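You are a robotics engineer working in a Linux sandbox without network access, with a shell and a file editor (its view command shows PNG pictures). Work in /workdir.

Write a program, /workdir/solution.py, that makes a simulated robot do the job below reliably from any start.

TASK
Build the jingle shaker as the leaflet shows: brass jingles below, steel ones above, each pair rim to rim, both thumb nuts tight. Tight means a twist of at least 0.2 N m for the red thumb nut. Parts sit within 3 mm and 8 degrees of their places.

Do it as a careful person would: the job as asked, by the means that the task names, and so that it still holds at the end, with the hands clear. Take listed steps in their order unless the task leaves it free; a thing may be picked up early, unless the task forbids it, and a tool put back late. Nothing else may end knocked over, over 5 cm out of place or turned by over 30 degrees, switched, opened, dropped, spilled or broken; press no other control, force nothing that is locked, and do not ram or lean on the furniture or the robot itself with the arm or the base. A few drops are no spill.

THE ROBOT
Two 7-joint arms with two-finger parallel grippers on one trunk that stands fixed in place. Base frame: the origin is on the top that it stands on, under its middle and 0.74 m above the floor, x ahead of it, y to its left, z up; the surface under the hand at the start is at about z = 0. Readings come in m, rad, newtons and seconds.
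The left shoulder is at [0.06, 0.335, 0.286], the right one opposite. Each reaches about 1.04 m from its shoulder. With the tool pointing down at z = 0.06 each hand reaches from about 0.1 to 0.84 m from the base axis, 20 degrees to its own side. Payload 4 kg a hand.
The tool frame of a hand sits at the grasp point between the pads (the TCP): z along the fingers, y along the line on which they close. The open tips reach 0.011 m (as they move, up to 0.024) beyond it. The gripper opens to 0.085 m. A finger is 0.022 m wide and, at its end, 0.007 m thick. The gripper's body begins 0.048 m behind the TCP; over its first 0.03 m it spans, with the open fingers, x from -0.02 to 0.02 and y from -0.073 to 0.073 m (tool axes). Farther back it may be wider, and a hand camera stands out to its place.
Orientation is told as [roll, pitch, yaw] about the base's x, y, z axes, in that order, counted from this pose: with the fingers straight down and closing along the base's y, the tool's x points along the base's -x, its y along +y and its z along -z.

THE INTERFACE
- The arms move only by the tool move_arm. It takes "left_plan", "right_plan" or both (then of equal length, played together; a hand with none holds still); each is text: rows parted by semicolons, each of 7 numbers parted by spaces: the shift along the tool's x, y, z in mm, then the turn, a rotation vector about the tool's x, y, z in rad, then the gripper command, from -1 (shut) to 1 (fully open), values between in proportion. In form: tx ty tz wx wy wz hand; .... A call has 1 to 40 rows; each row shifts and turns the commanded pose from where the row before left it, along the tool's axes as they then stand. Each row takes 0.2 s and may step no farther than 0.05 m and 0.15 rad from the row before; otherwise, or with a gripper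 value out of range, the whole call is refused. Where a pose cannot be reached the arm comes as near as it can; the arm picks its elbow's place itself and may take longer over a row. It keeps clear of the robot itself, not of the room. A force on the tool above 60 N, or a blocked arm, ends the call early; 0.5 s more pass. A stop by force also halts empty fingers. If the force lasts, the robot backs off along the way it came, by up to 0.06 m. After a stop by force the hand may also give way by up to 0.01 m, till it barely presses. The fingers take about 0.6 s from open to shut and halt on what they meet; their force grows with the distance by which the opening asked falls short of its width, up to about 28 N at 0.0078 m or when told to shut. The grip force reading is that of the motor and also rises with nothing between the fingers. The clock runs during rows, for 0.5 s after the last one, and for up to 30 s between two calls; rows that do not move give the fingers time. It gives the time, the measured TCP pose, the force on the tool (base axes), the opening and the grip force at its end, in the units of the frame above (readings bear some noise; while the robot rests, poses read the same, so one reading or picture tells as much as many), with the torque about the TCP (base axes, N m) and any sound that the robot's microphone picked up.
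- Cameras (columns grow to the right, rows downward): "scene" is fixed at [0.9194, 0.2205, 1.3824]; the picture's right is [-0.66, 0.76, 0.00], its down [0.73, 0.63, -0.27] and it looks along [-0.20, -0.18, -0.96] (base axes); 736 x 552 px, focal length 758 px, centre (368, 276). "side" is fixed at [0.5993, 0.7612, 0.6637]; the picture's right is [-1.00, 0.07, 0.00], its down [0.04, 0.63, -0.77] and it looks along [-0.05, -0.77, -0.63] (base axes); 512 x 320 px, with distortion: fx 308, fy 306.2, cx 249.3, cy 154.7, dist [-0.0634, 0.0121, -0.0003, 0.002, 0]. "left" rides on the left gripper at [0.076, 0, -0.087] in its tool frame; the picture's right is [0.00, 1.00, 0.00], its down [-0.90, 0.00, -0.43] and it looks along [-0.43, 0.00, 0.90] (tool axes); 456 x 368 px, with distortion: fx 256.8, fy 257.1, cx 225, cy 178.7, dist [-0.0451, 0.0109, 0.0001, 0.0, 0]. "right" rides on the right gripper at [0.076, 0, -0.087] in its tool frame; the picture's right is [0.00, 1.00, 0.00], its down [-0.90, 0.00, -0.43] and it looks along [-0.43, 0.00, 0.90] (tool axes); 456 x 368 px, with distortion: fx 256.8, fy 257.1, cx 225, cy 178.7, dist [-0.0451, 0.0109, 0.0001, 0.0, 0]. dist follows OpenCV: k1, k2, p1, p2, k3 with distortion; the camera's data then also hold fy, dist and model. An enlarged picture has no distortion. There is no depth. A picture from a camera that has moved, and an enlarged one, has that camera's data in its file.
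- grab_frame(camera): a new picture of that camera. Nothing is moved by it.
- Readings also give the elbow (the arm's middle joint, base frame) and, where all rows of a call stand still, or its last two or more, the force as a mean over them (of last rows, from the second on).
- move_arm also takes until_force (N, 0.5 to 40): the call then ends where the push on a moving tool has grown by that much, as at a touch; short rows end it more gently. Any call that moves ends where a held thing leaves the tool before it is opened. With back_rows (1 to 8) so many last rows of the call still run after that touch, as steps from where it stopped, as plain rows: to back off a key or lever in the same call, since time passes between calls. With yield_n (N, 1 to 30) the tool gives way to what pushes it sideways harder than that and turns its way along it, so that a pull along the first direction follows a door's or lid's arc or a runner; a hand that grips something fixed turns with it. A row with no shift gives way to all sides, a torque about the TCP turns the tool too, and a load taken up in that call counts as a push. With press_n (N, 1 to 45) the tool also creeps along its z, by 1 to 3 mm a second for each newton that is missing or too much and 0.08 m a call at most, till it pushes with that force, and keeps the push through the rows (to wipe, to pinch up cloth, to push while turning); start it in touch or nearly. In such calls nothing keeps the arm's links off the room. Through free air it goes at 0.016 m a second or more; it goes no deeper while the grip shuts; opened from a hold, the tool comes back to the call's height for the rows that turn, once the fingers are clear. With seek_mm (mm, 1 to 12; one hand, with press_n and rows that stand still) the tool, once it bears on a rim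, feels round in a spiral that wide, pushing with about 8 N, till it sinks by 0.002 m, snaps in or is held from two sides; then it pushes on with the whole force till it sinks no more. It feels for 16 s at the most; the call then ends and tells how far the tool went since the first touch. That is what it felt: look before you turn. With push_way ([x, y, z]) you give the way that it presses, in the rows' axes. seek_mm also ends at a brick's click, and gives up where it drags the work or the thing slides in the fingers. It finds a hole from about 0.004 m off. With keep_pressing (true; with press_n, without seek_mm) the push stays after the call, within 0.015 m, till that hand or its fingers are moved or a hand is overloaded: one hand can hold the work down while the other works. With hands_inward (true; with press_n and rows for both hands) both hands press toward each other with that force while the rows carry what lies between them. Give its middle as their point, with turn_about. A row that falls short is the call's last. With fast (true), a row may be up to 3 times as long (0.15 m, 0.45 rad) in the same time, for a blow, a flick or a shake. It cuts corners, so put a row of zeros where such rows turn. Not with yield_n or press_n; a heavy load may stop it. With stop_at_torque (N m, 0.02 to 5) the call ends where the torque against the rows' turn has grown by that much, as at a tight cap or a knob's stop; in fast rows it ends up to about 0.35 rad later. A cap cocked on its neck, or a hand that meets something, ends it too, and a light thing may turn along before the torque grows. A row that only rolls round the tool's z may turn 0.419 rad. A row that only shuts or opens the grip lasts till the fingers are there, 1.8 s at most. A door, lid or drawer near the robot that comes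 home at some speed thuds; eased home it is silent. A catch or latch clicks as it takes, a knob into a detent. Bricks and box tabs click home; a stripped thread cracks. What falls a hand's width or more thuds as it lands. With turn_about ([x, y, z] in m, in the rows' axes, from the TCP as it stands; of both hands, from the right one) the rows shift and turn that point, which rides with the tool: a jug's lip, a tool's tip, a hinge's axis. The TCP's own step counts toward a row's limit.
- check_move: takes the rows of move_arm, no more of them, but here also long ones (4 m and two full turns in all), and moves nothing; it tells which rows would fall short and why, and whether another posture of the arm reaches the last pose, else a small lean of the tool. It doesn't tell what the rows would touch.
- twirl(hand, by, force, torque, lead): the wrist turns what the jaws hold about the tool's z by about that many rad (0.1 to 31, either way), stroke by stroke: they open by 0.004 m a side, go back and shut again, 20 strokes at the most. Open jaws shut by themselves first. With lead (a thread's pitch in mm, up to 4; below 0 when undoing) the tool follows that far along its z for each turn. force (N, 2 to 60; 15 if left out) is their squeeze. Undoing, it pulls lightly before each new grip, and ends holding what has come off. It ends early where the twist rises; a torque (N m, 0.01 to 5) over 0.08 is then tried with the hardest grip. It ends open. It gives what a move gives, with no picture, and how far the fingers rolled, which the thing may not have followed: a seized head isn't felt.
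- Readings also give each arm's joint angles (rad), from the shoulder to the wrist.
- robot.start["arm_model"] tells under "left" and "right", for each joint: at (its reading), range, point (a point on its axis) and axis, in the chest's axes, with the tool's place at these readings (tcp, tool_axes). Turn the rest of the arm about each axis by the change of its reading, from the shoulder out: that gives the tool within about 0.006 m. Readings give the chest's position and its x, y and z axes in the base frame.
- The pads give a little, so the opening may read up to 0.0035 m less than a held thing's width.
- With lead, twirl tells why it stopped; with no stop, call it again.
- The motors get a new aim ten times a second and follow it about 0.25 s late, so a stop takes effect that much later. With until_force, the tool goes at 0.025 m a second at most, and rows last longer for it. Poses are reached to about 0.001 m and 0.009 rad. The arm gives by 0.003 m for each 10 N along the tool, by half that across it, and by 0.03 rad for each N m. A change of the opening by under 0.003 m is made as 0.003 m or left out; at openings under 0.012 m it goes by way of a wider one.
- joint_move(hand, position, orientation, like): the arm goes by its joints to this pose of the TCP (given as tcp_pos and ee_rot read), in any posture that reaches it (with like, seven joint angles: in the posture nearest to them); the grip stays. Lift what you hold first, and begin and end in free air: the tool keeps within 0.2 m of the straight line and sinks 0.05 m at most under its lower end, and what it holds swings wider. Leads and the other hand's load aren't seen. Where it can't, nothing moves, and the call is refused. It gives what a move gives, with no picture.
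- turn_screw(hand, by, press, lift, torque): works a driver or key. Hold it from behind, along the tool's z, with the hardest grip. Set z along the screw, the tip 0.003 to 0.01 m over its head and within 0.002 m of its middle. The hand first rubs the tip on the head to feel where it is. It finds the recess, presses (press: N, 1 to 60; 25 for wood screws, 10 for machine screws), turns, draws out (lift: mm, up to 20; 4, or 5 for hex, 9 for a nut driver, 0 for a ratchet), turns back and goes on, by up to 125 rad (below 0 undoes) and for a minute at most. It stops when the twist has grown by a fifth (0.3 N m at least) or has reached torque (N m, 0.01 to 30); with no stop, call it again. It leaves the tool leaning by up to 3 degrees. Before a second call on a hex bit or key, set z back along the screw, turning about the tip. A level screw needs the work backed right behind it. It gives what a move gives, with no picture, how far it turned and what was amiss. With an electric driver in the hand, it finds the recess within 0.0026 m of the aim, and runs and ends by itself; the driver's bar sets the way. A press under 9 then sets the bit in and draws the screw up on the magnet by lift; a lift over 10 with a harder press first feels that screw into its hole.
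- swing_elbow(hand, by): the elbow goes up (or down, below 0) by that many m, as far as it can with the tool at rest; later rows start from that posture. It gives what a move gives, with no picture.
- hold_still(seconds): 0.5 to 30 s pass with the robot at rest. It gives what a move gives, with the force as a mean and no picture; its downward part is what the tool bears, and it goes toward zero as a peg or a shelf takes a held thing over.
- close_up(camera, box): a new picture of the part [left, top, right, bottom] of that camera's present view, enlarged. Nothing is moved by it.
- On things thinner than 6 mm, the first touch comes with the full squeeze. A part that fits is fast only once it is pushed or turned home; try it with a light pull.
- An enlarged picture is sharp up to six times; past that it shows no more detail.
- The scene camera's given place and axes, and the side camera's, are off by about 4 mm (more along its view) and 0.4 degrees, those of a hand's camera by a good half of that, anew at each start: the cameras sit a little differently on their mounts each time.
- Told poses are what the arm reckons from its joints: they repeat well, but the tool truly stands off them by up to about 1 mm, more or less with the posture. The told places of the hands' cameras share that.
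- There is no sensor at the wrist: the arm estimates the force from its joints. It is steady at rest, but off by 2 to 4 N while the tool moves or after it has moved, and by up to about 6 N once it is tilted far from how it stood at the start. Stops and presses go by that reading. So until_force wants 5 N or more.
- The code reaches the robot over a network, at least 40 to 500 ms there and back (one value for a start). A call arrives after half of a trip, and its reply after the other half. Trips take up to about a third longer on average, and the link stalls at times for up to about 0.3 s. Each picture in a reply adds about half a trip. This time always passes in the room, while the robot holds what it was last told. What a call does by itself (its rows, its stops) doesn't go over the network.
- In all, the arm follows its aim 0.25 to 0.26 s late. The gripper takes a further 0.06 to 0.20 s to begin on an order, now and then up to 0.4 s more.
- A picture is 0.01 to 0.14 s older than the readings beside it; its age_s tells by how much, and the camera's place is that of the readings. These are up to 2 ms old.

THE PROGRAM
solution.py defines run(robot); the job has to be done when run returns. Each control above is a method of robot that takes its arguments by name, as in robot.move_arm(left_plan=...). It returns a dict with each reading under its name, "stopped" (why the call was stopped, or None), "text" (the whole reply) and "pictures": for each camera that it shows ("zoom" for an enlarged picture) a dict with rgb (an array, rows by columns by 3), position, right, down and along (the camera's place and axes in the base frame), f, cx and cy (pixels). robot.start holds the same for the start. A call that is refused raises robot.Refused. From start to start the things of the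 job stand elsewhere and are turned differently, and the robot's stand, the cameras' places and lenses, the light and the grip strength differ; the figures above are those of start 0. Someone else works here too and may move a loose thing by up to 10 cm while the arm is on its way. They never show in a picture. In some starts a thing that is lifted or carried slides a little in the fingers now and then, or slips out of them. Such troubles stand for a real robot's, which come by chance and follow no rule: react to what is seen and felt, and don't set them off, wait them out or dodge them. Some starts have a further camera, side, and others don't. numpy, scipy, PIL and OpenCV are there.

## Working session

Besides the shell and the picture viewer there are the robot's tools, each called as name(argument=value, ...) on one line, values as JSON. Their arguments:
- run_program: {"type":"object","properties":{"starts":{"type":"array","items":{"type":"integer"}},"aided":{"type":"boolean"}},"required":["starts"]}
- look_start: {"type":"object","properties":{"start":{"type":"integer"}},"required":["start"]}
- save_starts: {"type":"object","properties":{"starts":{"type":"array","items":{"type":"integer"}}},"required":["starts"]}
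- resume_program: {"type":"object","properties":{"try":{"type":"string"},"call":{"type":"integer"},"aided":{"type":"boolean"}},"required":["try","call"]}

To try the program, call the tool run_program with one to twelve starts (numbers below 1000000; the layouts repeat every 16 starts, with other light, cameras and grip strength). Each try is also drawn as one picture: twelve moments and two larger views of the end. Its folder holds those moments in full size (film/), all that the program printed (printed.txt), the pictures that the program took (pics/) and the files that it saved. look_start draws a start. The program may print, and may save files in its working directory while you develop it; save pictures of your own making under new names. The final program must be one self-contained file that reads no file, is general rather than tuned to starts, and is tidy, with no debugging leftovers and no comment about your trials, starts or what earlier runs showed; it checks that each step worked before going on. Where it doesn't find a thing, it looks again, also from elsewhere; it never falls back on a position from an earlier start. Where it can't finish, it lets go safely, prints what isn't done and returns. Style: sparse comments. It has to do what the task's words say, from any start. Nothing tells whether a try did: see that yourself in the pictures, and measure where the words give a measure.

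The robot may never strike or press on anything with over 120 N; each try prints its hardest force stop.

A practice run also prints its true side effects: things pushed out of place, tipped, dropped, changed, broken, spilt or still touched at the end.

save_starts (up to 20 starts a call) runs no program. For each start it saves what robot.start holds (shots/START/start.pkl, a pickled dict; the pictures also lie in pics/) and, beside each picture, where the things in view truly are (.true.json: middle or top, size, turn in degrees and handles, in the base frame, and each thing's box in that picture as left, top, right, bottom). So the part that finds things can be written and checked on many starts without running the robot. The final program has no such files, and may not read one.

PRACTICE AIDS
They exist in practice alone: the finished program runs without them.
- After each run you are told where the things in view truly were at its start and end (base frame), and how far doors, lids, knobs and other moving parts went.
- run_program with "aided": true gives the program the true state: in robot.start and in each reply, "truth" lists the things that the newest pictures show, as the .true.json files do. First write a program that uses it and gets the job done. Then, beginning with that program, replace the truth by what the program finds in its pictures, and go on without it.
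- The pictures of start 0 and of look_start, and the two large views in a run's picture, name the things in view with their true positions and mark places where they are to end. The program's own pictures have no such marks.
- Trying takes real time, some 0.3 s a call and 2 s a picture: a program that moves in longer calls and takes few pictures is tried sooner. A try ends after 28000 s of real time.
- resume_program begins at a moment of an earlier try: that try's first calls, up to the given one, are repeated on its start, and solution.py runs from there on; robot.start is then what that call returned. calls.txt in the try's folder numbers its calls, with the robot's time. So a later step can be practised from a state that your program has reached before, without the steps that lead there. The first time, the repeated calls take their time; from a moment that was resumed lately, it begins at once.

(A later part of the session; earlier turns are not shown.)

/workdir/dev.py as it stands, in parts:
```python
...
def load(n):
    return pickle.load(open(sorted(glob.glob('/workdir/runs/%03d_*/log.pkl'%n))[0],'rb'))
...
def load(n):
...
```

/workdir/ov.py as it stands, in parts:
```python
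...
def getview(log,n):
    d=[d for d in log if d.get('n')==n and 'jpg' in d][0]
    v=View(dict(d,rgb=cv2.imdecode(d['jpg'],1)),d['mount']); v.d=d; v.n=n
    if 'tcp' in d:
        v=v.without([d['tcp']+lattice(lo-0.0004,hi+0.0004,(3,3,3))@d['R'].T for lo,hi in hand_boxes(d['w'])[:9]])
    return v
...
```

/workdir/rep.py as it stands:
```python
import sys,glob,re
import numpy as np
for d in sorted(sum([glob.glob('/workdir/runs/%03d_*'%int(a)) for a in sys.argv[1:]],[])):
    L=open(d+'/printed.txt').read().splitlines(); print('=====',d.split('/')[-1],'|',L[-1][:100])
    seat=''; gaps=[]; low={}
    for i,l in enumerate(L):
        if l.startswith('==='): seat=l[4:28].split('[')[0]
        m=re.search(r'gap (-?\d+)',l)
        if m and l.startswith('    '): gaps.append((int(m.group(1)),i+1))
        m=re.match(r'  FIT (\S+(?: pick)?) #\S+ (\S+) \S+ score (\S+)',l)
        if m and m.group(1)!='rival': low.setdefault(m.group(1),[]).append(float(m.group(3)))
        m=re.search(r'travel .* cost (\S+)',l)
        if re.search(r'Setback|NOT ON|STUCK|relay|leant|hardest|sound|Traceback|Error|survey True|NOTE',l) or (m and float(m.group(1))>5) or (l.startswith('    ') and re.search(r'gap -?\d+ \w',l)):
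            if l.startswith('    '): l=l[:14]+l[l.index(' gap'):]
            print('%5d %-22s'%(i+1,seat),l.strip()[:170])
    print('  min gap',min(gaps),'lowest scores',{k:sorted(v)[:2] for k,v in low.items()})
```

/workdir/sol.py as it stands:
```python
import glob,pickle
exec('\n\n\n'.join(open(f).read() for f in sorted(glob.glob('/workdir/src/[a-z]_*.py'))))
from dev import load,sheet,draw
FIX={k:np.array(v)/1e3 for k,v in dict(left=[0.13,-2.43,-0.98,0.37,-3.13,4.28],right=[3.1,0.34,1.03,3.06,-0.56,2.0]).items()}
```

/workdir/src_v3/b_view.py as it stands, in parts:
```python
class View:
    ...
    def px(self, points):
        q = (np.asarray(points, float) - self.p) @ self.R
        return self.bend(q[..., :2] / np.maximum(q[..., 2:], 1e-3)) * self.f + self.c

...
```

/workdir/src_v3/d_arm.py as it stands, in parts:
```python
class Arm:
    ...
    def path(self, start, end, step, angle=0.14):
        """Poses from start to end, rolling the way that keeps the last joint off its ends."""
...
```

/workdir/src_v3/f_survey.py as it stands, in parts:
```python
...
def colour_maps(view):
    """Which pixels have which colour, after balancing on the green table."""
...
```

View /workdir/runs/021_start10/film/11_930s.png

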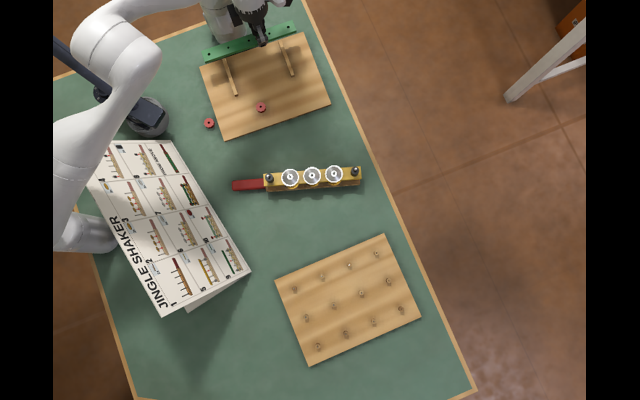

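```bash
cd /workdir && grep -n "def hand_boxes" -A22 src/*.py | cut -d- -f3- ; grep -n "SEAT 17" -A25 runs/015_start26/printed.txt | cut -c1-220; python - <<'E'
import pickle,numpy as np
s=pickle.load(open('/workdir/shots/10/start.pkl','rb'))
print(s['arm_model']['left'])
E
```

```text
src/c_shapes.py:204:def hand_boxes(width):
    """Low and high corners of boxes round the hand, in tool axes; the fingers come first."""
    y, tip = width / 2, tip_reach(width)
    finger = np.array([[[-0.011, y, tip - 0.038], [0.011, y + 0.008, tip]],
                       [[-0.009, y + 0.007, tip - 0.03], [0.009, y + 0.014, tip - 0.013]],
                       [[-0.009, y + 0.003, tip - 0.044], [0.009, y + 0.024, tip - 0.028]],
                       [[-0.02, y + 0.003, tip - 0.06], [0.02, y + 0.033, tip - 0.042]]])
    other = np.sort(finger * [1, -1, 1], axis=1)
    return np.vstack([finger, other, [[[-0.02, -0.07, -0.085], [0.02, 0.07, -0.048]],
                                      [[-0.038, -0.045, -0.16], [0.038, 0.045, -0.078]],
                                      [[-0.046, -0.046, -0.35], [0.046, 0.046, -0.16]],
                                      [[0.03, -0.024, -0.135], [0.112, 0.024, -0.069]],
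                                      [[0.03, -0.048, -0.19], [0.085, 0.048, -0.145]]]])
601:=== SEAT 17 green rail [0.   0.   0.09] t 667.3
602-  travel right [ 0.47 -0.42  0.39] cost 0.0 1
603-    r 671.0 [ 0.4698 -0.4205  0.3906] e [-0.2 -0.5  0.6] [ 0  2 -1] F [-0.5 -1.4  0.9] Tz -0.03 w 0.0287 0.0 q [-0.6  0.3 -0.5  1.3  0.1  1.6 -0.1] ed 45 gap 78  
604-  travel left [0.2428 0.2582 0.1894] cost 0.3 1
605-    l 673.5 [0.2423 0.2586 0.1885] e [-0.5  0.4 -0.9] [-1 -3  0] F [ 0.5  0.1 -0.5] Tz -0.17 w 0.0368 0.1 q [-0.2  0.1 -0.6  2.2  0.1  1.  -0.1] ed 21 gap 416  
606-    l 674.5 [0.2439 0.2586 0.1886] e [ 1.1  0.4 -0.8] [-2 -4  0] F [-0.3  0.1 -0.4] Tz -0.21 w 0.0368 0.0 q [-0.2  0.1 -0.6  2.2  0.1  1.  -0.1] ed 22 gap 416  
607-  FIT inspect #133 rail green score 0.87 [162.  292.2  30.7] d [ 2.  -0.2  5.7] tilt 0.8 yaw 48.72
608-way 3.645 right [-0.0585  0.      0.0036] 2.9716
609-  travel left [0.36 0.62 0.4 ] cost 0.9 6
610-    l 678.3 [0.3598 0.6205 0.4006] e [-0.2  0.5  0.6] [ 4 -2  1] F [ 0.5 -0.5 -0.7] Tz -0.13 w 0.0368 0.2 q [-0.8  0.2 -0.1  1.3  0.   1.6 -0. ] ed 8 gap 419  
611-  travel right [0.1997 0.335  0.0844] cost 29.0 6
612-    r 683.4 [0.1996 0.3347 0.0832] e [-0.1 -0.3 -1.2] [-2 -3  0] F [-1.4 -2.5 -0.1] Tz 0.03 w 0.0455 0.1 q [ 1.1  1.1 -0.7  1.   0.8  1.1 -0.9] ed 105 gap 26  
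613-    r 684.4 [0.1998 0.3349 0.084 ] e [ 0.1 -0.1 -0.4] [-1 -2  0] F [-1.3 -2.4 -0.4] Tz 0.03 w 0.0455 0.1 q [ 1.1  1.1 -0.7  1.   0.8  1.1 -0.9] ed 105 gap 26  
614-  FIT before pick #134 rail green score 0.76 [162.5 292.4  30.7] d [0.4 0.4 0. ] tilt 3.7 yaw 48.36
615-    r 685.6 [0.2016 0.3344 0.0757] e [0.8 0.1 0.3] [2 1 2] F [-1.8 -2.6 -0.3] Tz -0.07 w 0.0455 0.1 q [ 1.1  1.1 -0.7  1.1  0.8  1.  -1. ] ed 112 gap 28  
616-    r 687.9 [0.2003 0.3342 0.0454] e [-0.5 -0.1 -0. ] [-1  1  2] F [-0.9 -1.2  1.3] Tz 0.02 w 0.0455 0.1 q [ 1.1  1.1 -0.7  1.1  0.8  1.  -1. ] ed 115 gap 23  
617-    r 689.5 [0.2004 0.3343 0.0457] e [-0.4  0.   0.3] [ 1 -1  4] F [-0.9 -1.   1.5] Tz 0.02 w 0.0325 29.1 q [ 1.1  1.1 -0.7  1.1  0.8  1.  -1. ] ed 115 gap 23  
618-    r 691.0 [0.2007 0.3343 0.0658] e [-0.1  0.   0.4] [2 1 3] F [-0.8 -0.9 -1.6] Tz -0.02 w 0.0325 28.6 q [ 1.1  1.1 -0.7  1.1  0.8  1.  -1. ] ed 114 gap 26  
619-  travel left [0.47 0.42 0.39] cost 0.0 1
620-    l 693.0 [0.4704 0.4191 0.39  ] e [ 0.4 -0.9  0. ] [-2  4  0] F [-0.7  0.2 -0.4] Tz -0.15 w 0.0368 0.0 q [-0.4  0.3 -0.3  1.3  0.1  1.6 -0.1] ed 25 gap 418  
621-  travel right [0.5801 0.0808 0.2171] cost 0.7 6
622-    r 698.5 [0.5806 0.0802 0.2171] e [ 0.5 -0.6 -0. ] [-2  2 -2] F [-0.2 -1.5 -0.8] Tz -0.09 w 0.0325 29.0 q [ 0.4  0.9 -0.8  0.9  0.6  1.3 -0.4] ed 100 gap 51  
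623-    r 699.5 [0.5803 0.0805 0.2173] e [ 0.2 -0.3  0.2] [-2  2  0] F [-0.2 -1.4 -0.9] Tz -0.09 w 0.0325 28.6 q [ 0.4  0.9 -0.8  0.9  0.6  1.3 -0.4] ed 100 gap 51  
624-  FIT sight_frame #135 frame None score 0.78 [474.4  65.9   0. ] d [ 0.3  0.4 -0. ] tilt 0.0 yaw -146.99
625-  FIT hold #135 rail green score 0.88 [532.9  49.8 202.3] d [ 0.4  0.5 -1.8] tilt 1.1 yaw -146.87
626-  FIT post #136 frame None score 0.72 [474.2  65.8   0. ] d [ 0.   0.3 -0. ] tilt 0.0 yaw -147.01
{'at': [-0.12741, 0.207, -0.54088, 1.73765, 0.11275, 1.22679, 2.6995], 'range': [[-3.05433, 3.05433], [-2.19911, 2.19911], [-3.05433, 3.05433], [0.03491, 2.53073], [-3.05433, 3.05433], [-2.04204, 2.04204], [-3.05433, 3.05433]], 'point': [[0.06, 0.33, -0.1283], [0.0593, 0.3353, 0.0], [0.1014, 0.3471, 0.2059], [0.1418, 0.3468, 0.4125], [0.3167, 0.257, 0.3431], [0.4068, 0.2142, 0.3075], [0.4069, 0.2139, 0.14]], 'axis': [[0.0, 0.0, -1.0], [-0.127, 0.9919, 0.0], [0.2038, 0.0261, 0.9787], [0.391, 0.9143, -0.1058], [0.8512, -0.4029, -0.3363], [0.4279, 0.9038, 0.0001], [0.0009, -0.0003, -1.0]], 'slides': [False, False, False, False, False, False, False], 'tcp': [0.407, 0.2139, -0.002], 'tool_axes': [[-1.0, 0.0001, -0.0009], [0.0001, 1.0, -0.0003], [0.0009, -0.0003, -1.0]]}
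```

```bash
cd /workdir && grep -n "^loose\|Setback\|=== SEAT 1[2-4]" runs/021_start22/printed.txt | cut -c1-700; sed -n '/=== SEAT 14/,$p' runs/021_start22/printed.txt | head -30 | cut -c1-200; python - <<'E'
import sys; sys.path.insert(0,'/workdir')
from ov import *
log=load('21.22')
sc=[d['n'] for d in log if 'jpg' in d and 'tcp' not in d]; print(sc)
v=getview(log,sc[2]); m=colour_maps(v)
a=v.rgb.astype(np.uint8); b=np.dstack([m['steel']*255]*3).astype(np.uint8)
from PIL import Image
Image.fromarray(np.hstack([a,b])).save('/tmp/a.png'); print(v.px(np.array([0.355,-0.486,0.02])))
E
```

```text
10:loose yellow 1.00 (0.535 0.245); green 0.93 (0.538 0.312); brass 0.73 (0.590 -0.508); brass 0.71 (0.598 -0.433); brass 0.70 (0.608 -0.355); brass 0.69 (0.533 -0.348); brass 0.69 (0.515 -0.498); brass 0.69 (0.525 -0.423); steel 0.85 (0.438 -0.490); steel 0.83 (0.445 -0.415); steel 0.83 (0.455 -0.340); steel 0.82 (0.375 -0.403); steel 0.82 (0.383 -0.328); steel 0.62 (0.368 -0.480); black 0.89 (0.598 0.195); black 0.89 (0.640 0.180); black 0.81 (0.553 0.107); black 0.75 (0.630 0.085); black 0.54 (0.225 -0.280); black 0.44 (0.693 0.142); black 0.40 (0.563 -0.025); black 0.37 (0.075 -0.408); black 0.35 (0.598 -0.003); black 0.35 (0.693 0.097); red 0.85 (0.695 0.117); red 0.81 (0.475 0.137);
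42:loose yellow 0.99 (0.525 0.242); green 0.93 (0.528 0.310); brass 0.73 (0.580 -0.515); brass 0.71 (0.590 -0.438); brass 0.71 (0.598 -0.363); brass 0.70 (0.523 -0.355); brass 0.70 (0.515 -0.430); brass 0.69 (0.505 -0.505); steel 0.85 (0.428 -0.498); steel 0.84 (0.435 -0.423); steel 0.84 (0.445 -0.345); steel 0.83 (0.363 -0.410); steel 0.82 (0.373 -0.335); steel 0.63 (0.358 -0.488); black 0.90 (0.588 0.190); black 0.88 (0.630 0.177); black 0.81 (0.543 0.105); black 0.74 (0.620 0.080); black 0.56 (0.215 -0.285); black 0.43 (0.685 0.137); black 0.40 (0.060 -0.415); black 0.39 (0.553 -0.033); black 0.38 (0.513 -0.068); black 0.37 (0.585 -0.010); red 0.85 (0.685 0.112); red 0.82 (0.465 0.132);
322:Setback: stopped in row 1 (left hand): the held thing left the tool; the commanded pose is now the measured one
328:loose yellow 1.00 (0.525 0.242); green 0.93 (0.528 0.310); steel 0.86 (0.428 -0.498); steel 0.84 (0.435 -0.423); steel 0.84 (0.445 -0.345); steel 0.83 (0.373 -0.335); steel 0.83 (0.363 -0.410); steel 0.36 (0.360 -0.490); black 0.89 (0.588 0.190); black 0.88 (0.630 0.177); black 0.53 (0.215 -0.285); black 0.44 (0.685 0.137); black 0.40 (0.435 -0.118); black 0.38 (0.483 -0.088); black 0.38 (0.555 -0.030); black 0.37 (0.598 -0.003); black 0.37 (0.393 -0.145); black 0.37 (0.688 0.095); red 0.85 (0.685 0.112); red 0.82 (0.465 0.132);
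457:=== SEAT 12 steel dome [-0.056  0.     0.06 ] t 664.7
487:=== SEAT 13 steel dome [0.   0.   0.06] t 703.0
517:=== SEAT 14 steel dome [0.056 0.    0.06 ] t 741.9
521:loose green 0.94 (0.528 0.310); steel 0.34 (0.360 -0.488); black 0.89 (0.588 0.190); black 0.89 (0.630 0.177); black 0.64 (0.380 -0.160); black 0.61 (0.478 -0.095); black 0.60 (0.425 -0.130); black 0.55 (0.215 -0.285); black 0.49 (0.530 -0.060); black 0.47 (0.328 -0.180); black 0.44 (0.685 0.137); black 0.42 (0.508 -0.075); red 0.86 (0.685 0.112); red 0.82 (0.465 0.132);
543:loose green 0.94 (0.528 0.310); steel 0.34 (0.360 -0.488); steel 0.43 (0.103 0.347); steel 0.38 (0.030 0.355); steel 0.37 (0.098 0.315); steel 0.37 (0.045 0.297); steel 0.32 (0.073 0.360); steel 0.38 (0.045 0.375); steel 0.35 (0.020 0.337); steel 0.33 (0.068 0.310); steel 0.60 (0.090 -0.343); steel 0.41 (0.058 -0.355); steel 0.35 (0.060 -0.323); steel 0.38 (0.385 -0.683); black 0.89 (0.588 0.190); black 0.89 (0.630 0.177); black 0.63 (0.380 -0.158); black 0.61 (0.478 -0.095); black 0.60 (0.425 -0.130); black 0.55 (0.215 -0.285); black 0.48 (0.328 -0.180); black 0.48 (0.530 -0.060); black 0.45 (0.508 -0.075); black 0.44 (0.685 0.137); black 0.40 (0.038 0.260); black 0.31 (0.410 0.352); bl
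546:Setback: the left arm did not get where it was sent
550:loose green 0.94 (0.528 0.310); steel 0.34 (0.363 -0.490); black 0.89 (0.588 0.190); black 0.89 (0.630 0.177); black 0.63 (0.380 -0.158); black 0.60 (0.475 -0.098); black 0.60 (0.430 -0.128); black 0.49 (0.530 -0.060); black 0.46 (0.328 -0.180); black 0.44 (0.685 0.137); black 0.43 (0.508 -0.075); black 0.41 (0.155 -0.298); red 0.86 (0.685 0.112); red 0.82 (0.465 0.132);
552:loose green 0.94 (0.528 0.310); steel 0.34 (0.363 -0.490); black 0.89 (0.588 0.190); black 0.89 (0.630 0.177); black 0.62 (0.378 -0.160); black 0.60 (0.475 -0.098); black 0.58 (0.425 -0.130); black 0.49 (0.328 -0.180); black 0.49 (0.530 -0.060); black 0.44 (0.060 -0.413); black 0.44 (0.685 0.137); black 0.44 (0.508 -0.075); red 0.86 (0.685 0.112); red 0.82 (0.465 0.132);
574:loose green 0.94 (0.530 0.310); steel 0.34 (0.363 -0.490); steel 0.43 (0.105 0.342); steel 0.39 (0.025 0.355); steel 0.36 (0.040 0.297); steel 0.34 (0.093 0.312); steel 0.33 (0.080 0.362); steel 0.38 (0.045 0.377); steel 0.37 (0.020 0.337); steel 0.33 (0.068 0.312); steel 0.58 (0.093 -0.345); steel 0.43 (0.060 -0.355); steel 0.33 (0.068 -0.323); steel 0.39 (0.390 -0.685); black 0.89 (0.588 0.190); black 0.89 (0.630 0.177); black 0.63 (0.380 -0.158); black 0.60 (0.475 -0.098); black 0.59 (0.425 -0.130); black 0.49 (0.328 -0.180); black 0.47 (0.530 -0.060); black 0.45 (0.685 0.137); black 0.44 (0.508 -0.075); black 0.41 (0.060 -0.413); black 0.43 (0.035 0.260); black 0.31 (0.410 0.352); bl
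577:Setback: the left arm did not get where it was sent
581:loose green 0.94 (0.528 0.310); steel 0.34 (0.360 -0.488); black 0.89 (0.588 0.190); black 0.89 (0.630 0.177); black 0.64 (0.383 -0.158); black 0.61 (0.428 -0.130); black 0.60 (0.478 -0.095); black 0.48 (0.530 -0.060); black 0.47 (0.328 -0.180); black 0.45 (0.685 0.137); black 0.44 (0.508 -0.075); black 0.40 (0.363 -0.168); red 0.86 (0.685 0.112); red 0.82 (0.465 0.132);
583:loose green 0.94 (0.528 0.310); steel 0.34 (0.360 -0.488); black 0.89 (0.588 0.190); black 0.89 (0.630 0.177); black 0.63 (0.383 -0.158); black 0.60 (0.475 -0.098); black 0.59 (0.425 -0.130); black 0.50 (0.328 -0.180); black 0.49 (0.530 -0.060); black 0.44 (0.685 0.137); black 0.43 (0.508 -0.075); black 0.41 (0.063 -0.413); red 0.86 (0.685 0.112); red 0.82 (0.465 0.132);
605:loose green 0.94 (0.528 0.310); steel 0.34 (0.360 -0.488); steel 0.43 (0.103 0.350); steel 0.38 (0.033 0.295); steel 0.37 (0.098 0.317); steel 0.36 (0.023 0.352); steel 0.38 (0.045 0.375); steel 0.32 (0.068 0.312); steel 0.59 (0.095 -0.345); steel 0.39 (0.060 -0.320); steel 0.39 (0.055 -0.355); steel 0.38 (0.388 -0.683); black 0.89 (0.588 0.190); black 0.89 (0.630 0.177); black 0.63 (0.383 -0.158); black 0.60 (0.425 -0.130); black 0.60 (0.478 -0.095); black 0.49 (0.530 -0.060); black 0.47 (0.328 -0.180); black 0.45 (0.685 0.137); black 0.43 (0.508 -0.075); black 0.42 (0.060 -0.413); black 0.59 (0.063 0.345); black 0.41 (0.030 0.255); black 0.36 (0.075 0.282); black 0.32 (0.410 0.352); bl
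608:Setback: the left arm did not get where it was sent
612:loose green 0.94 (0.528 0.310); steel 0.38 (0.360 -0.488); black 0.89 (0.588 0.190); black 0.89 (0.630 0.177); black 0.62 (0.380 -0.158); black 0.61 (0.425 -0.130); black 0.60 (0.475 -0.098); black 0.48 (0.328 -0.180); black 0.47 (0.530 -0.060); black 0.45 (0.685 0.137); black 0.42 (0.508 -0.075); black 0.41 (0.153 -0.300); red 0.85 (0.685 0.112); red 0.82 (0.465 0.132);
614:loose green 0.94 (0.528 0.310); steel 0.38 (0.360 -0.490); black 0.89 (0.588 0.190); black 0.89 (0.630 0.177); black 0.63 (0.383 -0.158); black 0.61 (0.425 -0.130); black 0.59 (0.475 -0.098); black 0.47 (0.328 -0.180); black 0.47 (0.530 -0.060); black 0.44 (0.685 0.137); black 0.43 (0.508 -0.075); black 0.40 (0.198 -0.290); red 0.86 (0.685 0.112); red 0.82 (0.465 0.132);
636:loose green 0.94 (0.528 0.310); steel 0.38 (0.360 -0.488); steel 0.43 (0.105 0.340); steel 0.38 (0.043 0.297); steel 0.36 (0.030 0.355); steel 0.34 (0.080 0.360); steel 0.33 (0.088 0.312); steel 0.38 (0.048 0.375); steel 0.35 (0.028 0.335); steel 0.60 (0.095 -0.343); steel 0.45 (0.053 -0.355); steel 0.39 (0.065 -0.320); steel 0.39 (0.390 -0.685); black 0.89 (0.588 0.190); black 0.89 (0.630 0.177); black 0.63 (0.383 -0.158); black 0.60 (0.425 -0.130); black 0.58 (0.478 -0.095); black 0.49 (0.325 -0.180); black 0.48 (0.530 -0.060); black 0.45 (0.685 0.137); black 0.43 (0.508 -0.075); black 0.41 (0.155 -0.298); black 0.45 (0.035 0.257); black 0.32 (0.075 0.280); black 0.30 (0.413 0.352); bl
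639:Setback: the left arm did not get where it was sent
643:loose green 0.94 (0.528 0.310); steel 0.36 (0.360 -0.490); black 0.89 (0.588 0.190); black 0.89 (0.630 0.177); black 0.64 (0.380 -0.160); black 0.61 (0.428 -0.130); black 0.60 (0.478 -0.095); black 0.47 (0.530 -0.060); black 0.47 (0.328 -0.180); black 0.45 (0.508 -0.075); black 0.44 (0.685 0.137); black 0.42 (0.060 -0.413); red 0.86 (0.685 0.112); red 0.82 (0.465 0.132);
645:loose green 0.94 (0.528 0.310); steel 0.36 (0.360 -0.490); black 0.89 (0.588 0.190); black 0.89 (0.630 0.177); black 0.63 (0.383 -0.158); black 0.60 (0.430 -0.128); black 0.59 (0.475 -0.098); black 0.49 (0.328 -0.180); black 0.48 (0.530 -0.060); black 0.45 (0.508 -0.075); black 0.44 (0.685 0.137); black 0.42 (0.063 -0.413); red 0.86 (0.685 0.112); red 0.82 (0.465 0.132);
667:loose green 0.94 (0.528 0.310); steel 0.36 (0.360 -0.490); steel 0.44 (0.105 0.347); steel 0.38 (0.030 0.355); steel 0.37 (0.045 0.300); steel 0.37 (0.098 0.315); steel 0.32 (0.075 0.360); steel 0.38 (0.045 0.375); steel 0.36 (0.023 0.332); steel 0.34 (0.068 0.310); steel 0.59 (0.095 -0.345); steel 0.38 (0.040 -0.353); steel 0.35 (0.048 -0.305); steel 0.37 (0.390 -0.685); black 0.89 (0.588 0.190); black 0.89 (0.630 0.177); black 0.63 (0.380 -0.158); black 0.61 (0.428 -0.130); black 0.59 (0.475 -0.098); black 0.48 (0.530 -0.060); black 0.47 (0.328 -0.180); black 0.44 (0.508 -0.075); black 0.44 (0.685 0.137); black 0.43 (0.153 -0.298); black 0.42 (0.040 0.262); black 0.32 (0.410 0.352); bl
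670:Setback: the left arm did not get where it was sent
674:loose green 0.94 (0.528 0.310); steel 0.34 (0.360 -0.488); black 0.89 (0.588 0.190); black 0.89 (0.630 0.177); black 0.63 (0.380 -0.158); black 0.61 (0.478 -0.095); black 0.60 (0.425 -0.130); black 0.47 (0.530 -0.060); black 0.47 (0.328 -0.180); black 0.44 (0.063 -0.413); black 0.44 (0.508 -0.075); black 0.43 (0.685 0.137); red 0.86 (0.685 0.112); red 0.82 (0.465 0.132);
676:loose green 0.94 (0.528 0.310); steel 0.34 (0.360 -0.488); black 0.89 (0.588 0.190); black 0.89 (0.630 0.177); black 0.63 (0.380 -0.158); black 0.59 (0.425 -0.130); black 0.58 (0.475 -0.098); black 0.50 (0.530 -0.060); black 0.47 (0.328 -0.180); black 0.44 (0.685 0.137); black 0.43 (0.508 -0.075); black 0.40 (0.063 -0.413); red 0.85 (0.685 0.112); red 0.82 (0.465 0.132);
698:loose green 0.94 (0.528 0.310); steel 0.35 (0.360 -0.488); steel 0.44 (0.103 0.350); steel 0.38 (0.098 0.317); steel 0.38 (0.018 0.352); steel 0.37 (0.033 0.295); steel 0.30 (0.070 0.360); steel 0.37 (0.050 0.372); steel 0.37 (0.028 0.335); steel 0.33 (0.068 0.312); steel 0.58 (0.095 -0.343); steel 0.43 (0.058 -0.355); steel 0.39 (0.065 -0.320); steel 0.39 (0.388 -0.683); black 0.89 (0.588 0.190); black 0.89 (0.630 0.177); black 0.63 (0.380 -0.158); black 0.61 (0.428 -0.130); black 0.61 (0.475 -0.098); black 0.49 (0.328 -0.180); black 0.48 (0.530 -0.060); black 0.44 (0.685 0.137); black 0.44 (0.155 -0.298); black 0.41 (0.508 -0.075); black 0.40 (0.030 0.257); black 0.33 (0.078 0.282); bl
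701:Setback: the left arm did not get where it was sent
705:loose green 0.94 (0.528 0.310); steel 0.37 (0.360 -0.488); black 0.89 (0.588 0.190); black 0.89 (0.630 0.177); black 0.63 (0.380 -0.158); black 0.62 (0.430 -0.128); black 0.61 (0.475 -0.098); black 0.50 (0.328 -0.180); black 0.48 (0.530 -0.060); black 0.44 (0.685 0.137); black 0.43 (0.508 -0.075); black 0.40 (0.370 0.255); red 0.85 (0.685 0.112); red 0.82 (0.465 0.132);
707:loose green 0.94 (0.528 0.310); steel 0.38 (0.360 -0.490); black 0.89 (0.588 0.190); black 0.89 (0.630 0.177); black 0.63 (0.380 -0.158); black 0.61 (0.478 -0.095); black 0.61 (0.425 -0.130); black 0.48 (0.530 -0.060); black 0.48 (0.328 -0.180); black 0.45 (0.508 -0.075); black 0.44 (0.685 0.137); black 0.41 (0.063 -0.413); red 0.86 (0.685 0.112); red 0.82 (0.465 0.132);
729:loose green 0.94 (0.528 0.310); steel 0.38 (0.360 -0.490); steel 0.43 (0.100 0.352); steel 0.40 (0.100 0.320); steel 0.38 (0.023 0.352); steel 0.37 (0.038 0.295); steel 0.39 (0.025 0.330); steel 0.38 (0.050 0.372); steel 0.33 (0.070 0.312); steel 0.59 (0.093 -0.345); steel 0.43 (0.055 -0.355); steel 0.40 (0.065 -0.323); steel 0.39 (0.388 -0.683); black 0.89 (0.588 0.190); black 0.89 (0.630 0.177); black 0.63 (0.380 -0.158); black 0.61 (0.475 -0.098); black 0.60 (0.428 -0.130); black 0.49 (0.530 -0.060); black 0.48 (0.328 -0.180); black 0.43 (0.685 0.137); black 0.42 (0.508 -0.075); black 0.41 (0.063 -0.413); black 0.42 (0.063 0.342); black 0.41 (0.035 0.257); black 0.33 (0.080 0.282); bl
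732:Setback: the left arm did not get where it was sent
=== SEAT 14 steel dome [0.056 0.    0.06 ] t 741.9
  travel right [ 0.47 -0.42  0.39] cost 0.0 1
    r 745.9 [ 0.4704 -0.4205  0.3904] e [ 0.4 -0.5  0.4] [-2  0  1] F [0.7 0.1 2. ] Tz -0.14 w 0.0515 0.1 q [-0.   0.3  0.3  1.3 -0.1  1.6  0.1] ed 19 gap 47  
survey False (0.9655511975288391, array([ 0.4225, -0.0875,  0.    ]), 0.5499999999999998) True
loose green 0.94 (0.528 0.310); steel 0.34 (0.360 -0.488); black 0.89 (0.588 0.190); black 0.89 (0.630 0.177); black 0.64 (0.380 -0.160); black 0.61 (0.478 -0.095); black 0.60 (0.425 -0.130); black 0.
  travel left [0.47 0.42 0.34] cost 0.0 1
    l 757.7 [0.4701 0.4202 0.3395] e [ 0.1  0.2 -0.5] [-1  4  2] F [ 1.   0.3 -0.5] Tz -0.06 w 0.0415 0.3 q [ 0.   0.3  0.3  1.5 -0.1  1.4  0.1] ed 25 gap 144  
  travel left [0.62 0.3  0.34] cost 0.0 1
    l 760.8 [0.6201 0.2993 0.3401] e [ 0.1 -0.7  0.1] [2 1 1] F [-0.3  0.6 -0.7] Tz 0.1 w 0.0415 0.1 q [ 0.2  0.3  0.2  1.5 -0.1  0.9  0.1] ed 19 gap 142  
  travel left [0.56 0.05 0.34] cost 0.0 1
    l 764.0 [0.5595 0.0493 0.341 ] e [-0.5 -0.7  1. ] [-3 -1 -2] F [ 0.3  0.3 -0.5] Tz -0.04 w 0.0415 0.1 q [ 0.5  0.4  0.1  1.3 -0.   1.2  0. ] ed 3 gap 137  
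  travel left [0.42 0.12 0.34] cost 0.0 1
    l 766.7 [0.4196 0.1198 0.34  ] e [-0.4 -0.2  0. ] [ 1 -3 -3] F [ 0.7  0.  -1.6] Tz -0.03 w 0.0415 0.0 q [ 0.5  0.3  0.   1.5 -0.   1.4  0. ] ed 0 gap 142  
  travel left [0.47 0.42 0.39] cost 0.0 1
    l 770.0 [0.4702 0.4209 0.3897] e [ 0.2  0.9 -0.3] [-5 -1 -2] F [ 0.   0.1 -0.5] Tz -0.1 w 0.0415 0.0 q [ 0.1  0.3  0.4  1.3 -0.1  1.6  0.1] ed 30 gap 144  
  travel right [ 0.47 -0.42  0.34] cost 0.0 1
    r 771.4 [ 0.4705 -0.4197  0.3393] e [ 0.5  0.3 -0.7] [-2  0  2] F [ 1.  -0.7  3.5] Tz -0.16 w 0.0515 0.0 q [-0.   0.3  0.3  1.5 -0.1  1.4  0.1] ed 19 gap 46  
  travel right [ 0.62 -0.3   0.34] cost 0.0 1
    r 774.4 [ 0.6199 -0.2988  0.3397] e [-0.1  1.2 -0.3] [3 1 4] F [-0.9 -1.3  1.7] Tz 0.03 w 0.0515 0.0 q [ 0.2  0.3  0.1  1.5 -0.1  0.9  0.1] ed 10 gap 45  
  travel right [ 0.56 -0.05  0.34] cost 0.0 1
    r 777.3 [ 0.5596 -0.049   0.3399] e [-0.4  1.  -0.1] [2 1 5] F [ 0.9 -0.6  2.3] Tz 0.01 w 0.0515 0.1 q [ 0.5  0.4  0.   1.3 -0.   1.2  0. ] ed 4 gap 42  
  travel right [ 0.42 -0.12  0.34] cost 0.0 1
    r 779.8 [ 0.4195 -0.1192  0.3401] e [-0.5  0.8  0.1] [ 3 -2 -1] F [1.4 0.  2.8] Tz 0.08 w 0.0515 0.0 q [ 0.5  0.3 -0.   1.5  0.   1.4  0. ] ed 5 gap 44  
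  travel right [ 0.47 -0.42  0.39] cost 0.0 1
    r 783.0 [ 0.4698 -0.4202  0.3896] e [-0.2 -0.2 -0.4] [ 2 -2 -2] F [ 0.9 -0.5  1.6] Tz 0.02 w 0.0515 0.0 q [ 0.   0.3  0.3  1.3 -0.1  1.6  0.1] ed 22 gap 46  
survey True (0.9661405682563782, array([ 0.4225, -0.0875,  0.    ]), 0.5499999999999998) True
loose green 0.94 (0.528 0.310); steel 0.34 (0.360 -0.488); steel 0.43 (0.103 0.347); steel 0.38 (0.030 0.355); steel 0.37 (0.098 0.315); steel 0.37 (0.045 0.297); steel 0.32 (0.073 0.360); steel 0.38 
  travel left [ 0.1255 -0.3425  0.147 ] cost 157.5 6
    l 813.3 [ 0.1495 -0.2905  0.1637] e [24.  52.  16.7] [  2 -11  12] F [ 0.5  1.  -0.8] Tz -0.05 w 0.0565 0.1 q [ 1.3  0.9 -0.1  0.9 -0.1  1.4 -1.4] ed 19 gap 83  
Setback: the left arm did not get where it was sent
[0, 19, 85, 129, 130, 139, 140, 141, 150, 151, 152, 161, 162, 163, 172, 173, 174, 183, 184, 185, 194, 195, 196]
[227.3039 198.0546]
```

View /tmp/a.png

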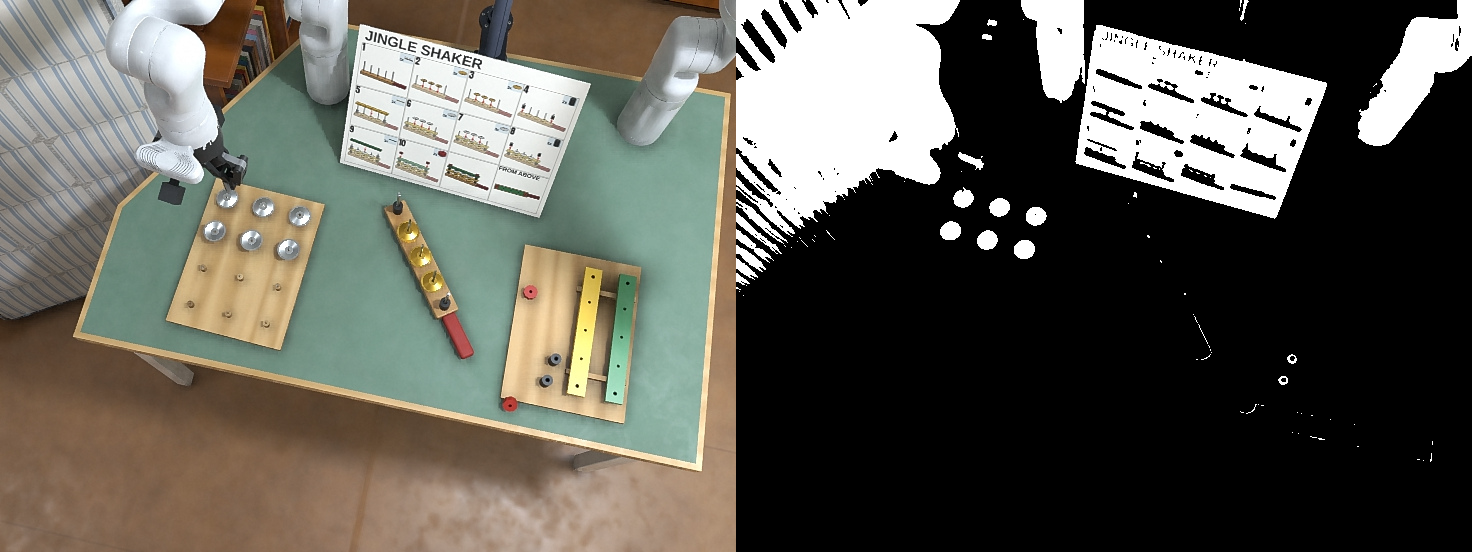

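```bash
cd /workdir && grep -c "0.36 0.62" runs/0{15,16,17,18,19,20,21}*/printed.txt | grep -v ":0"; python rep.py 21 | sed -n '/021_start18/,/021_start22/p;/021_start7/,$p' | grep -v "torque grew\|proofs" | cut -c1-170; ls runs/021_start8/film; cp runs/021_start8/film/11_*.png /tmp/a.png
```

```text
runs/015_start26/printed.txt:1
runs/021_start10/printed.txt:2
runs/021_start18/printed.txt:1
===== 021_start18 | The shaker is built and both nuts are tight.
  550 SEAT 15 black spacer   NOT ON False 0.0033 0.028
  572 SEAT 16 black spacer   relay 2.346 7.6814 left [0.01  0.    0.018] 1.5716 [ 0.5685 -0.0813  0.01  ] [-0.5   -0.866  0.   ]
  598 SEAT 16 black spacer   relay 5.3959 0.5076 left [0.0084 0.     0.0126] 2.1416 [ 0.6475 -0.09    0.026 ] [ 0. -0.  1.]
  677 SEAT 17 green rail     l 1066.1 [ gap 120 stopped in row 36 (left hand): the force on the tool changed by as much as was asked; the
  679 SEAT 17 green rail     NOT ON stopped in row 36 (left hand): the force on the tool changed by as much as was asked; the commanded pose now lies on the row's line, a
  690 SEAT 17 green rail     l 1088.5 [ gap 121 stopped in row 36 (left hand): the force on the tool changed by as much as was asked; the
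  692 SEAT 17 green rail     NOT ON stopped in row 36 (left hand): the force on the tool changed by as much as was asked; the commanded pose now lies on the row's line, a
  703 SEAT 17 green rail     l 1110.9 [ gap 123 stopped in row 36 (left hand): the force on the tool changed by as much as was asked; the
  705 SEAT 17 green rail     NOT ON stopped in row 36 (left hand): the force on the tool changed by as much as was asked; the commanded pose now lies on the row's line, a
  716 SEAT 17 green rail     l 1133.2 [ gap 124 stopped in row 36 (left hand): the force on the tool changed by as much as was asked; the
  718 SEAT 17 green rail     NOT ON stopped in row 36 (left hand): the force on the tool changed by as much as was asked; the commanded pose now lies on the row's line, a
  729 SEAT 17 green rail     l 1155.7 [ gap 126 stopped in row 36 (left hand): the force on the tool changed by as much as was asked; the
  731 SEAT 17 green rail     NOT ON stopped in row 36 (left hand): the force on the tool changed by as much as was asked; the commanded pose now lies on the row's line, a
  742 SEAT 17 green rail     l 1177.9 [ gap 128 stopped in row 35 (left hand): the force on the tool changed by as much as was asked; the
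  744 SEAT 17 green rail     NOT ON stopped in row 35 (left hand): the force on the tool changed by as much as was asked; the commanded pose now lies on the row's line, a
  746 SEAT 17 green rail     Setback: the rail does not go on
  843 SEAT 19 red nut        travel right [0.3486 0.2568 0.0695] cost 16.3 6
  856 SEAT 19 red nut        travel right [ 0.4976 -0.0156  0.1498] cost 12.5 6
  min gap (34, 817) lowest scores {'sight_frame': [0.65, 0.65], 'inspect': [0.81, 0.83], 'before pick': [0.78, 0.79], 'hold': [0.79, 0.79], 'post': [0.55, 0.55], 'seat': 
===== 021_start22 | Not done. Parts not put on: steel dome, black spacer, black spacer, green rail, red nut, red nut. Nu
===== 021_start7 | The shaker is built and both nuts are tight.
    7                        travel right [ 0.47 -0.42  0.39] cost 5.9 6
  318 SEAT 8 yellow rail     l 503.9 [  gap 111 stopped in row 38 (left hand): the force on the tool changed by as much as was asked; the
  320 SEAT 8 yellow rail     NOT ON stopped in row 38 (left hand): the force on the tool changed by as much as was asked; the commanded pose now lies on the row's line, a
  541 SEAT 15 black spacer   Setback: the spacer is not where it was
  630 SEAT 17 green rail     l 971.0 [  gap 104 stopped in row 38 (left hand): the force on the tool changed by as much as was asked; the
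  632 SEAT 17 green rail     NOT ON stopped in row 38 (left hand): the force on the tool changed by as much as was asked; the commanded pose now lies on the row's line, a
  min gap (42, 765) lowest scores {'sight_frame': [0.62, 0.64], 'inspect': [0.78, 0.79], 'before pick': [0.08, 0.74], 'hold': [0.75, 0.76], 'post': [0.73, 0.73], 'seat': 
===== 021_start8 | Not done. Parts not put on: green rail, red nut, red nut. Nuts not tight: 2.
   47                        NOTE lay 6.122494778198955
  274 SEAT 6 black spacer    relay 2.5692 8.1077 left [0.01  0.    0.018] 1.5716 [0.6135 0.0262 0.01  ] [-0.5   -0.866  0.   ]
  298 SEAT 6 black spacer    relay 9.7533 0.0309 left [-0.0052  0.      0.0095] 2.5916 [0.415 0.095 0.026] [-0. -0.  1.]
  392 SEAT 8 yellow rail     NOTE DROP [0.5089 0.0514 0.125 ]
  394 SEAT 8 yellow rail     Setback: dropped on purpose
  411 SEAT 8 yellow rail     Setback: the rail is not where it was
  721 SEAT 17 green rail     NOTE DROP [0.5018 0.0175 0.125 ]
  723 SEAT 17 green rail     Setback: dropped on purpose
  733 SEAT 17 green rail     relay 34.705 0.2196 left [-0.06    0.      0.0137] 0.0 [ 0.3875 -0.1025  0.01  ] [-0. -0.  1.]
  740 SEAT 17 green rail     l 1036.9 [ gap 45 stopped in row 8 (left hand): the force on the tool changed by as much as was asked; the c
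  741 SEAT 17 green rail     Setback: the fingers met something beside the rail
  752 SEAT 17 green rail     relay 34.4523 0.2196 left [-0.06    0.      0.0137] 0.0 [ 0.3875 -0.1025  0.01  ] [-0. -0.  1.]
  759 SEAT 17 green rail     l 1075.5 [ gap 45 stopped in row 7 (left hand): the force on the tool changed by as much as was asked; the c
  760 SEAT 17 green rail     Setback: the fingers met something beside the rail
  771 SEAT 17 green rail     relay 35.2255 0.2196 left [-0.06    0.      0.0137] 0.0 [ 0.3875 -0.1025  0.01  ] [-0. -0.  1.]
  778 SEAT 17 green rail     l 1114.5 [ gap 45 stopped in row 7 (left hand): the force on the tool changed by as much as was asked; the c
  779 SEAT 17 green rail     Setback: the fingers met something beside the rail
  790 SEAT 17 green rail     relay 35.4449 0.2196 left [-0.06    0.      0.0137] 0.0 [ 0.3875 -0.1025  0.01  ] [-0. -0.  1.]
  797 SEAT 17 green rail     l 1154.5 [ gap 45 stopped in row 7 (left hand): the force on the tool changed by as much as was asked; the c
  798 SEAT 17 green rail     Setback: the fingers met something beside the rail
  809 SEAT 17 green rail     relay 34.2229 0.1627 left [0.     0.     0.0137] 0.0 [0.64   0.1175 0.01  ] [-0. -0.  1.]
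  816 SEAT 17 green rail     Setback: the left arm did not get where it was sent
  827 SEAT 17 green rail     relay 36.0304 0.2199 left [-0.06    0.      0.0137] 0.0 [ 0.3875 -0.105   0.01  ] [-0. -0.  1.]
  834 SEAT 17 green rail     l 1232.4 [ gap 45 stopped in row 8 (left hand): the force on the tool changed by as much as was asked; the c
  835 SEAT 17 green rail     Setback: the fingers met something beside the rail
  min gap (38, 699) lowest scores {'sight_frame': [0.7, 0.71], 'inspect': [0.74, 0.78], 'before pick': [0.42, 0.72], 'hold': [0.72, 0.75], 'post': [0.72, 0.72], 'seat': [
===== 021_start9 | The shaker is built and both nuts are tight.
    5                        travel left [0.47 0.42 0.39] cost 5.1 6
  524 SEAT 14 steel dome     Setback: the dome is not in its place
  670 SEAT 19 red nut        Setback: the nut is not where it was
  878 TIGHTEN t 1009.5       travel left [0.47 0.42 0.39] cost 20.7 6
  min gap (26, 720) lowest scores {'sight_frame': [0.7, 0.72], 'inspect': [0.79, 0.79], 'before pick': [0.03, 0.72], 'hold': [0.73, 0.74], 'post': [0.75, 0.78], 'seat': [
00_0s.png
01_54s.png
02_90s.png
03_151s.png
04_236s.png
05_368s.png
06_507s.png
07_645s.png
08_795s.png
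09_978s.png
10_1084s.png
11_1241s.png
```

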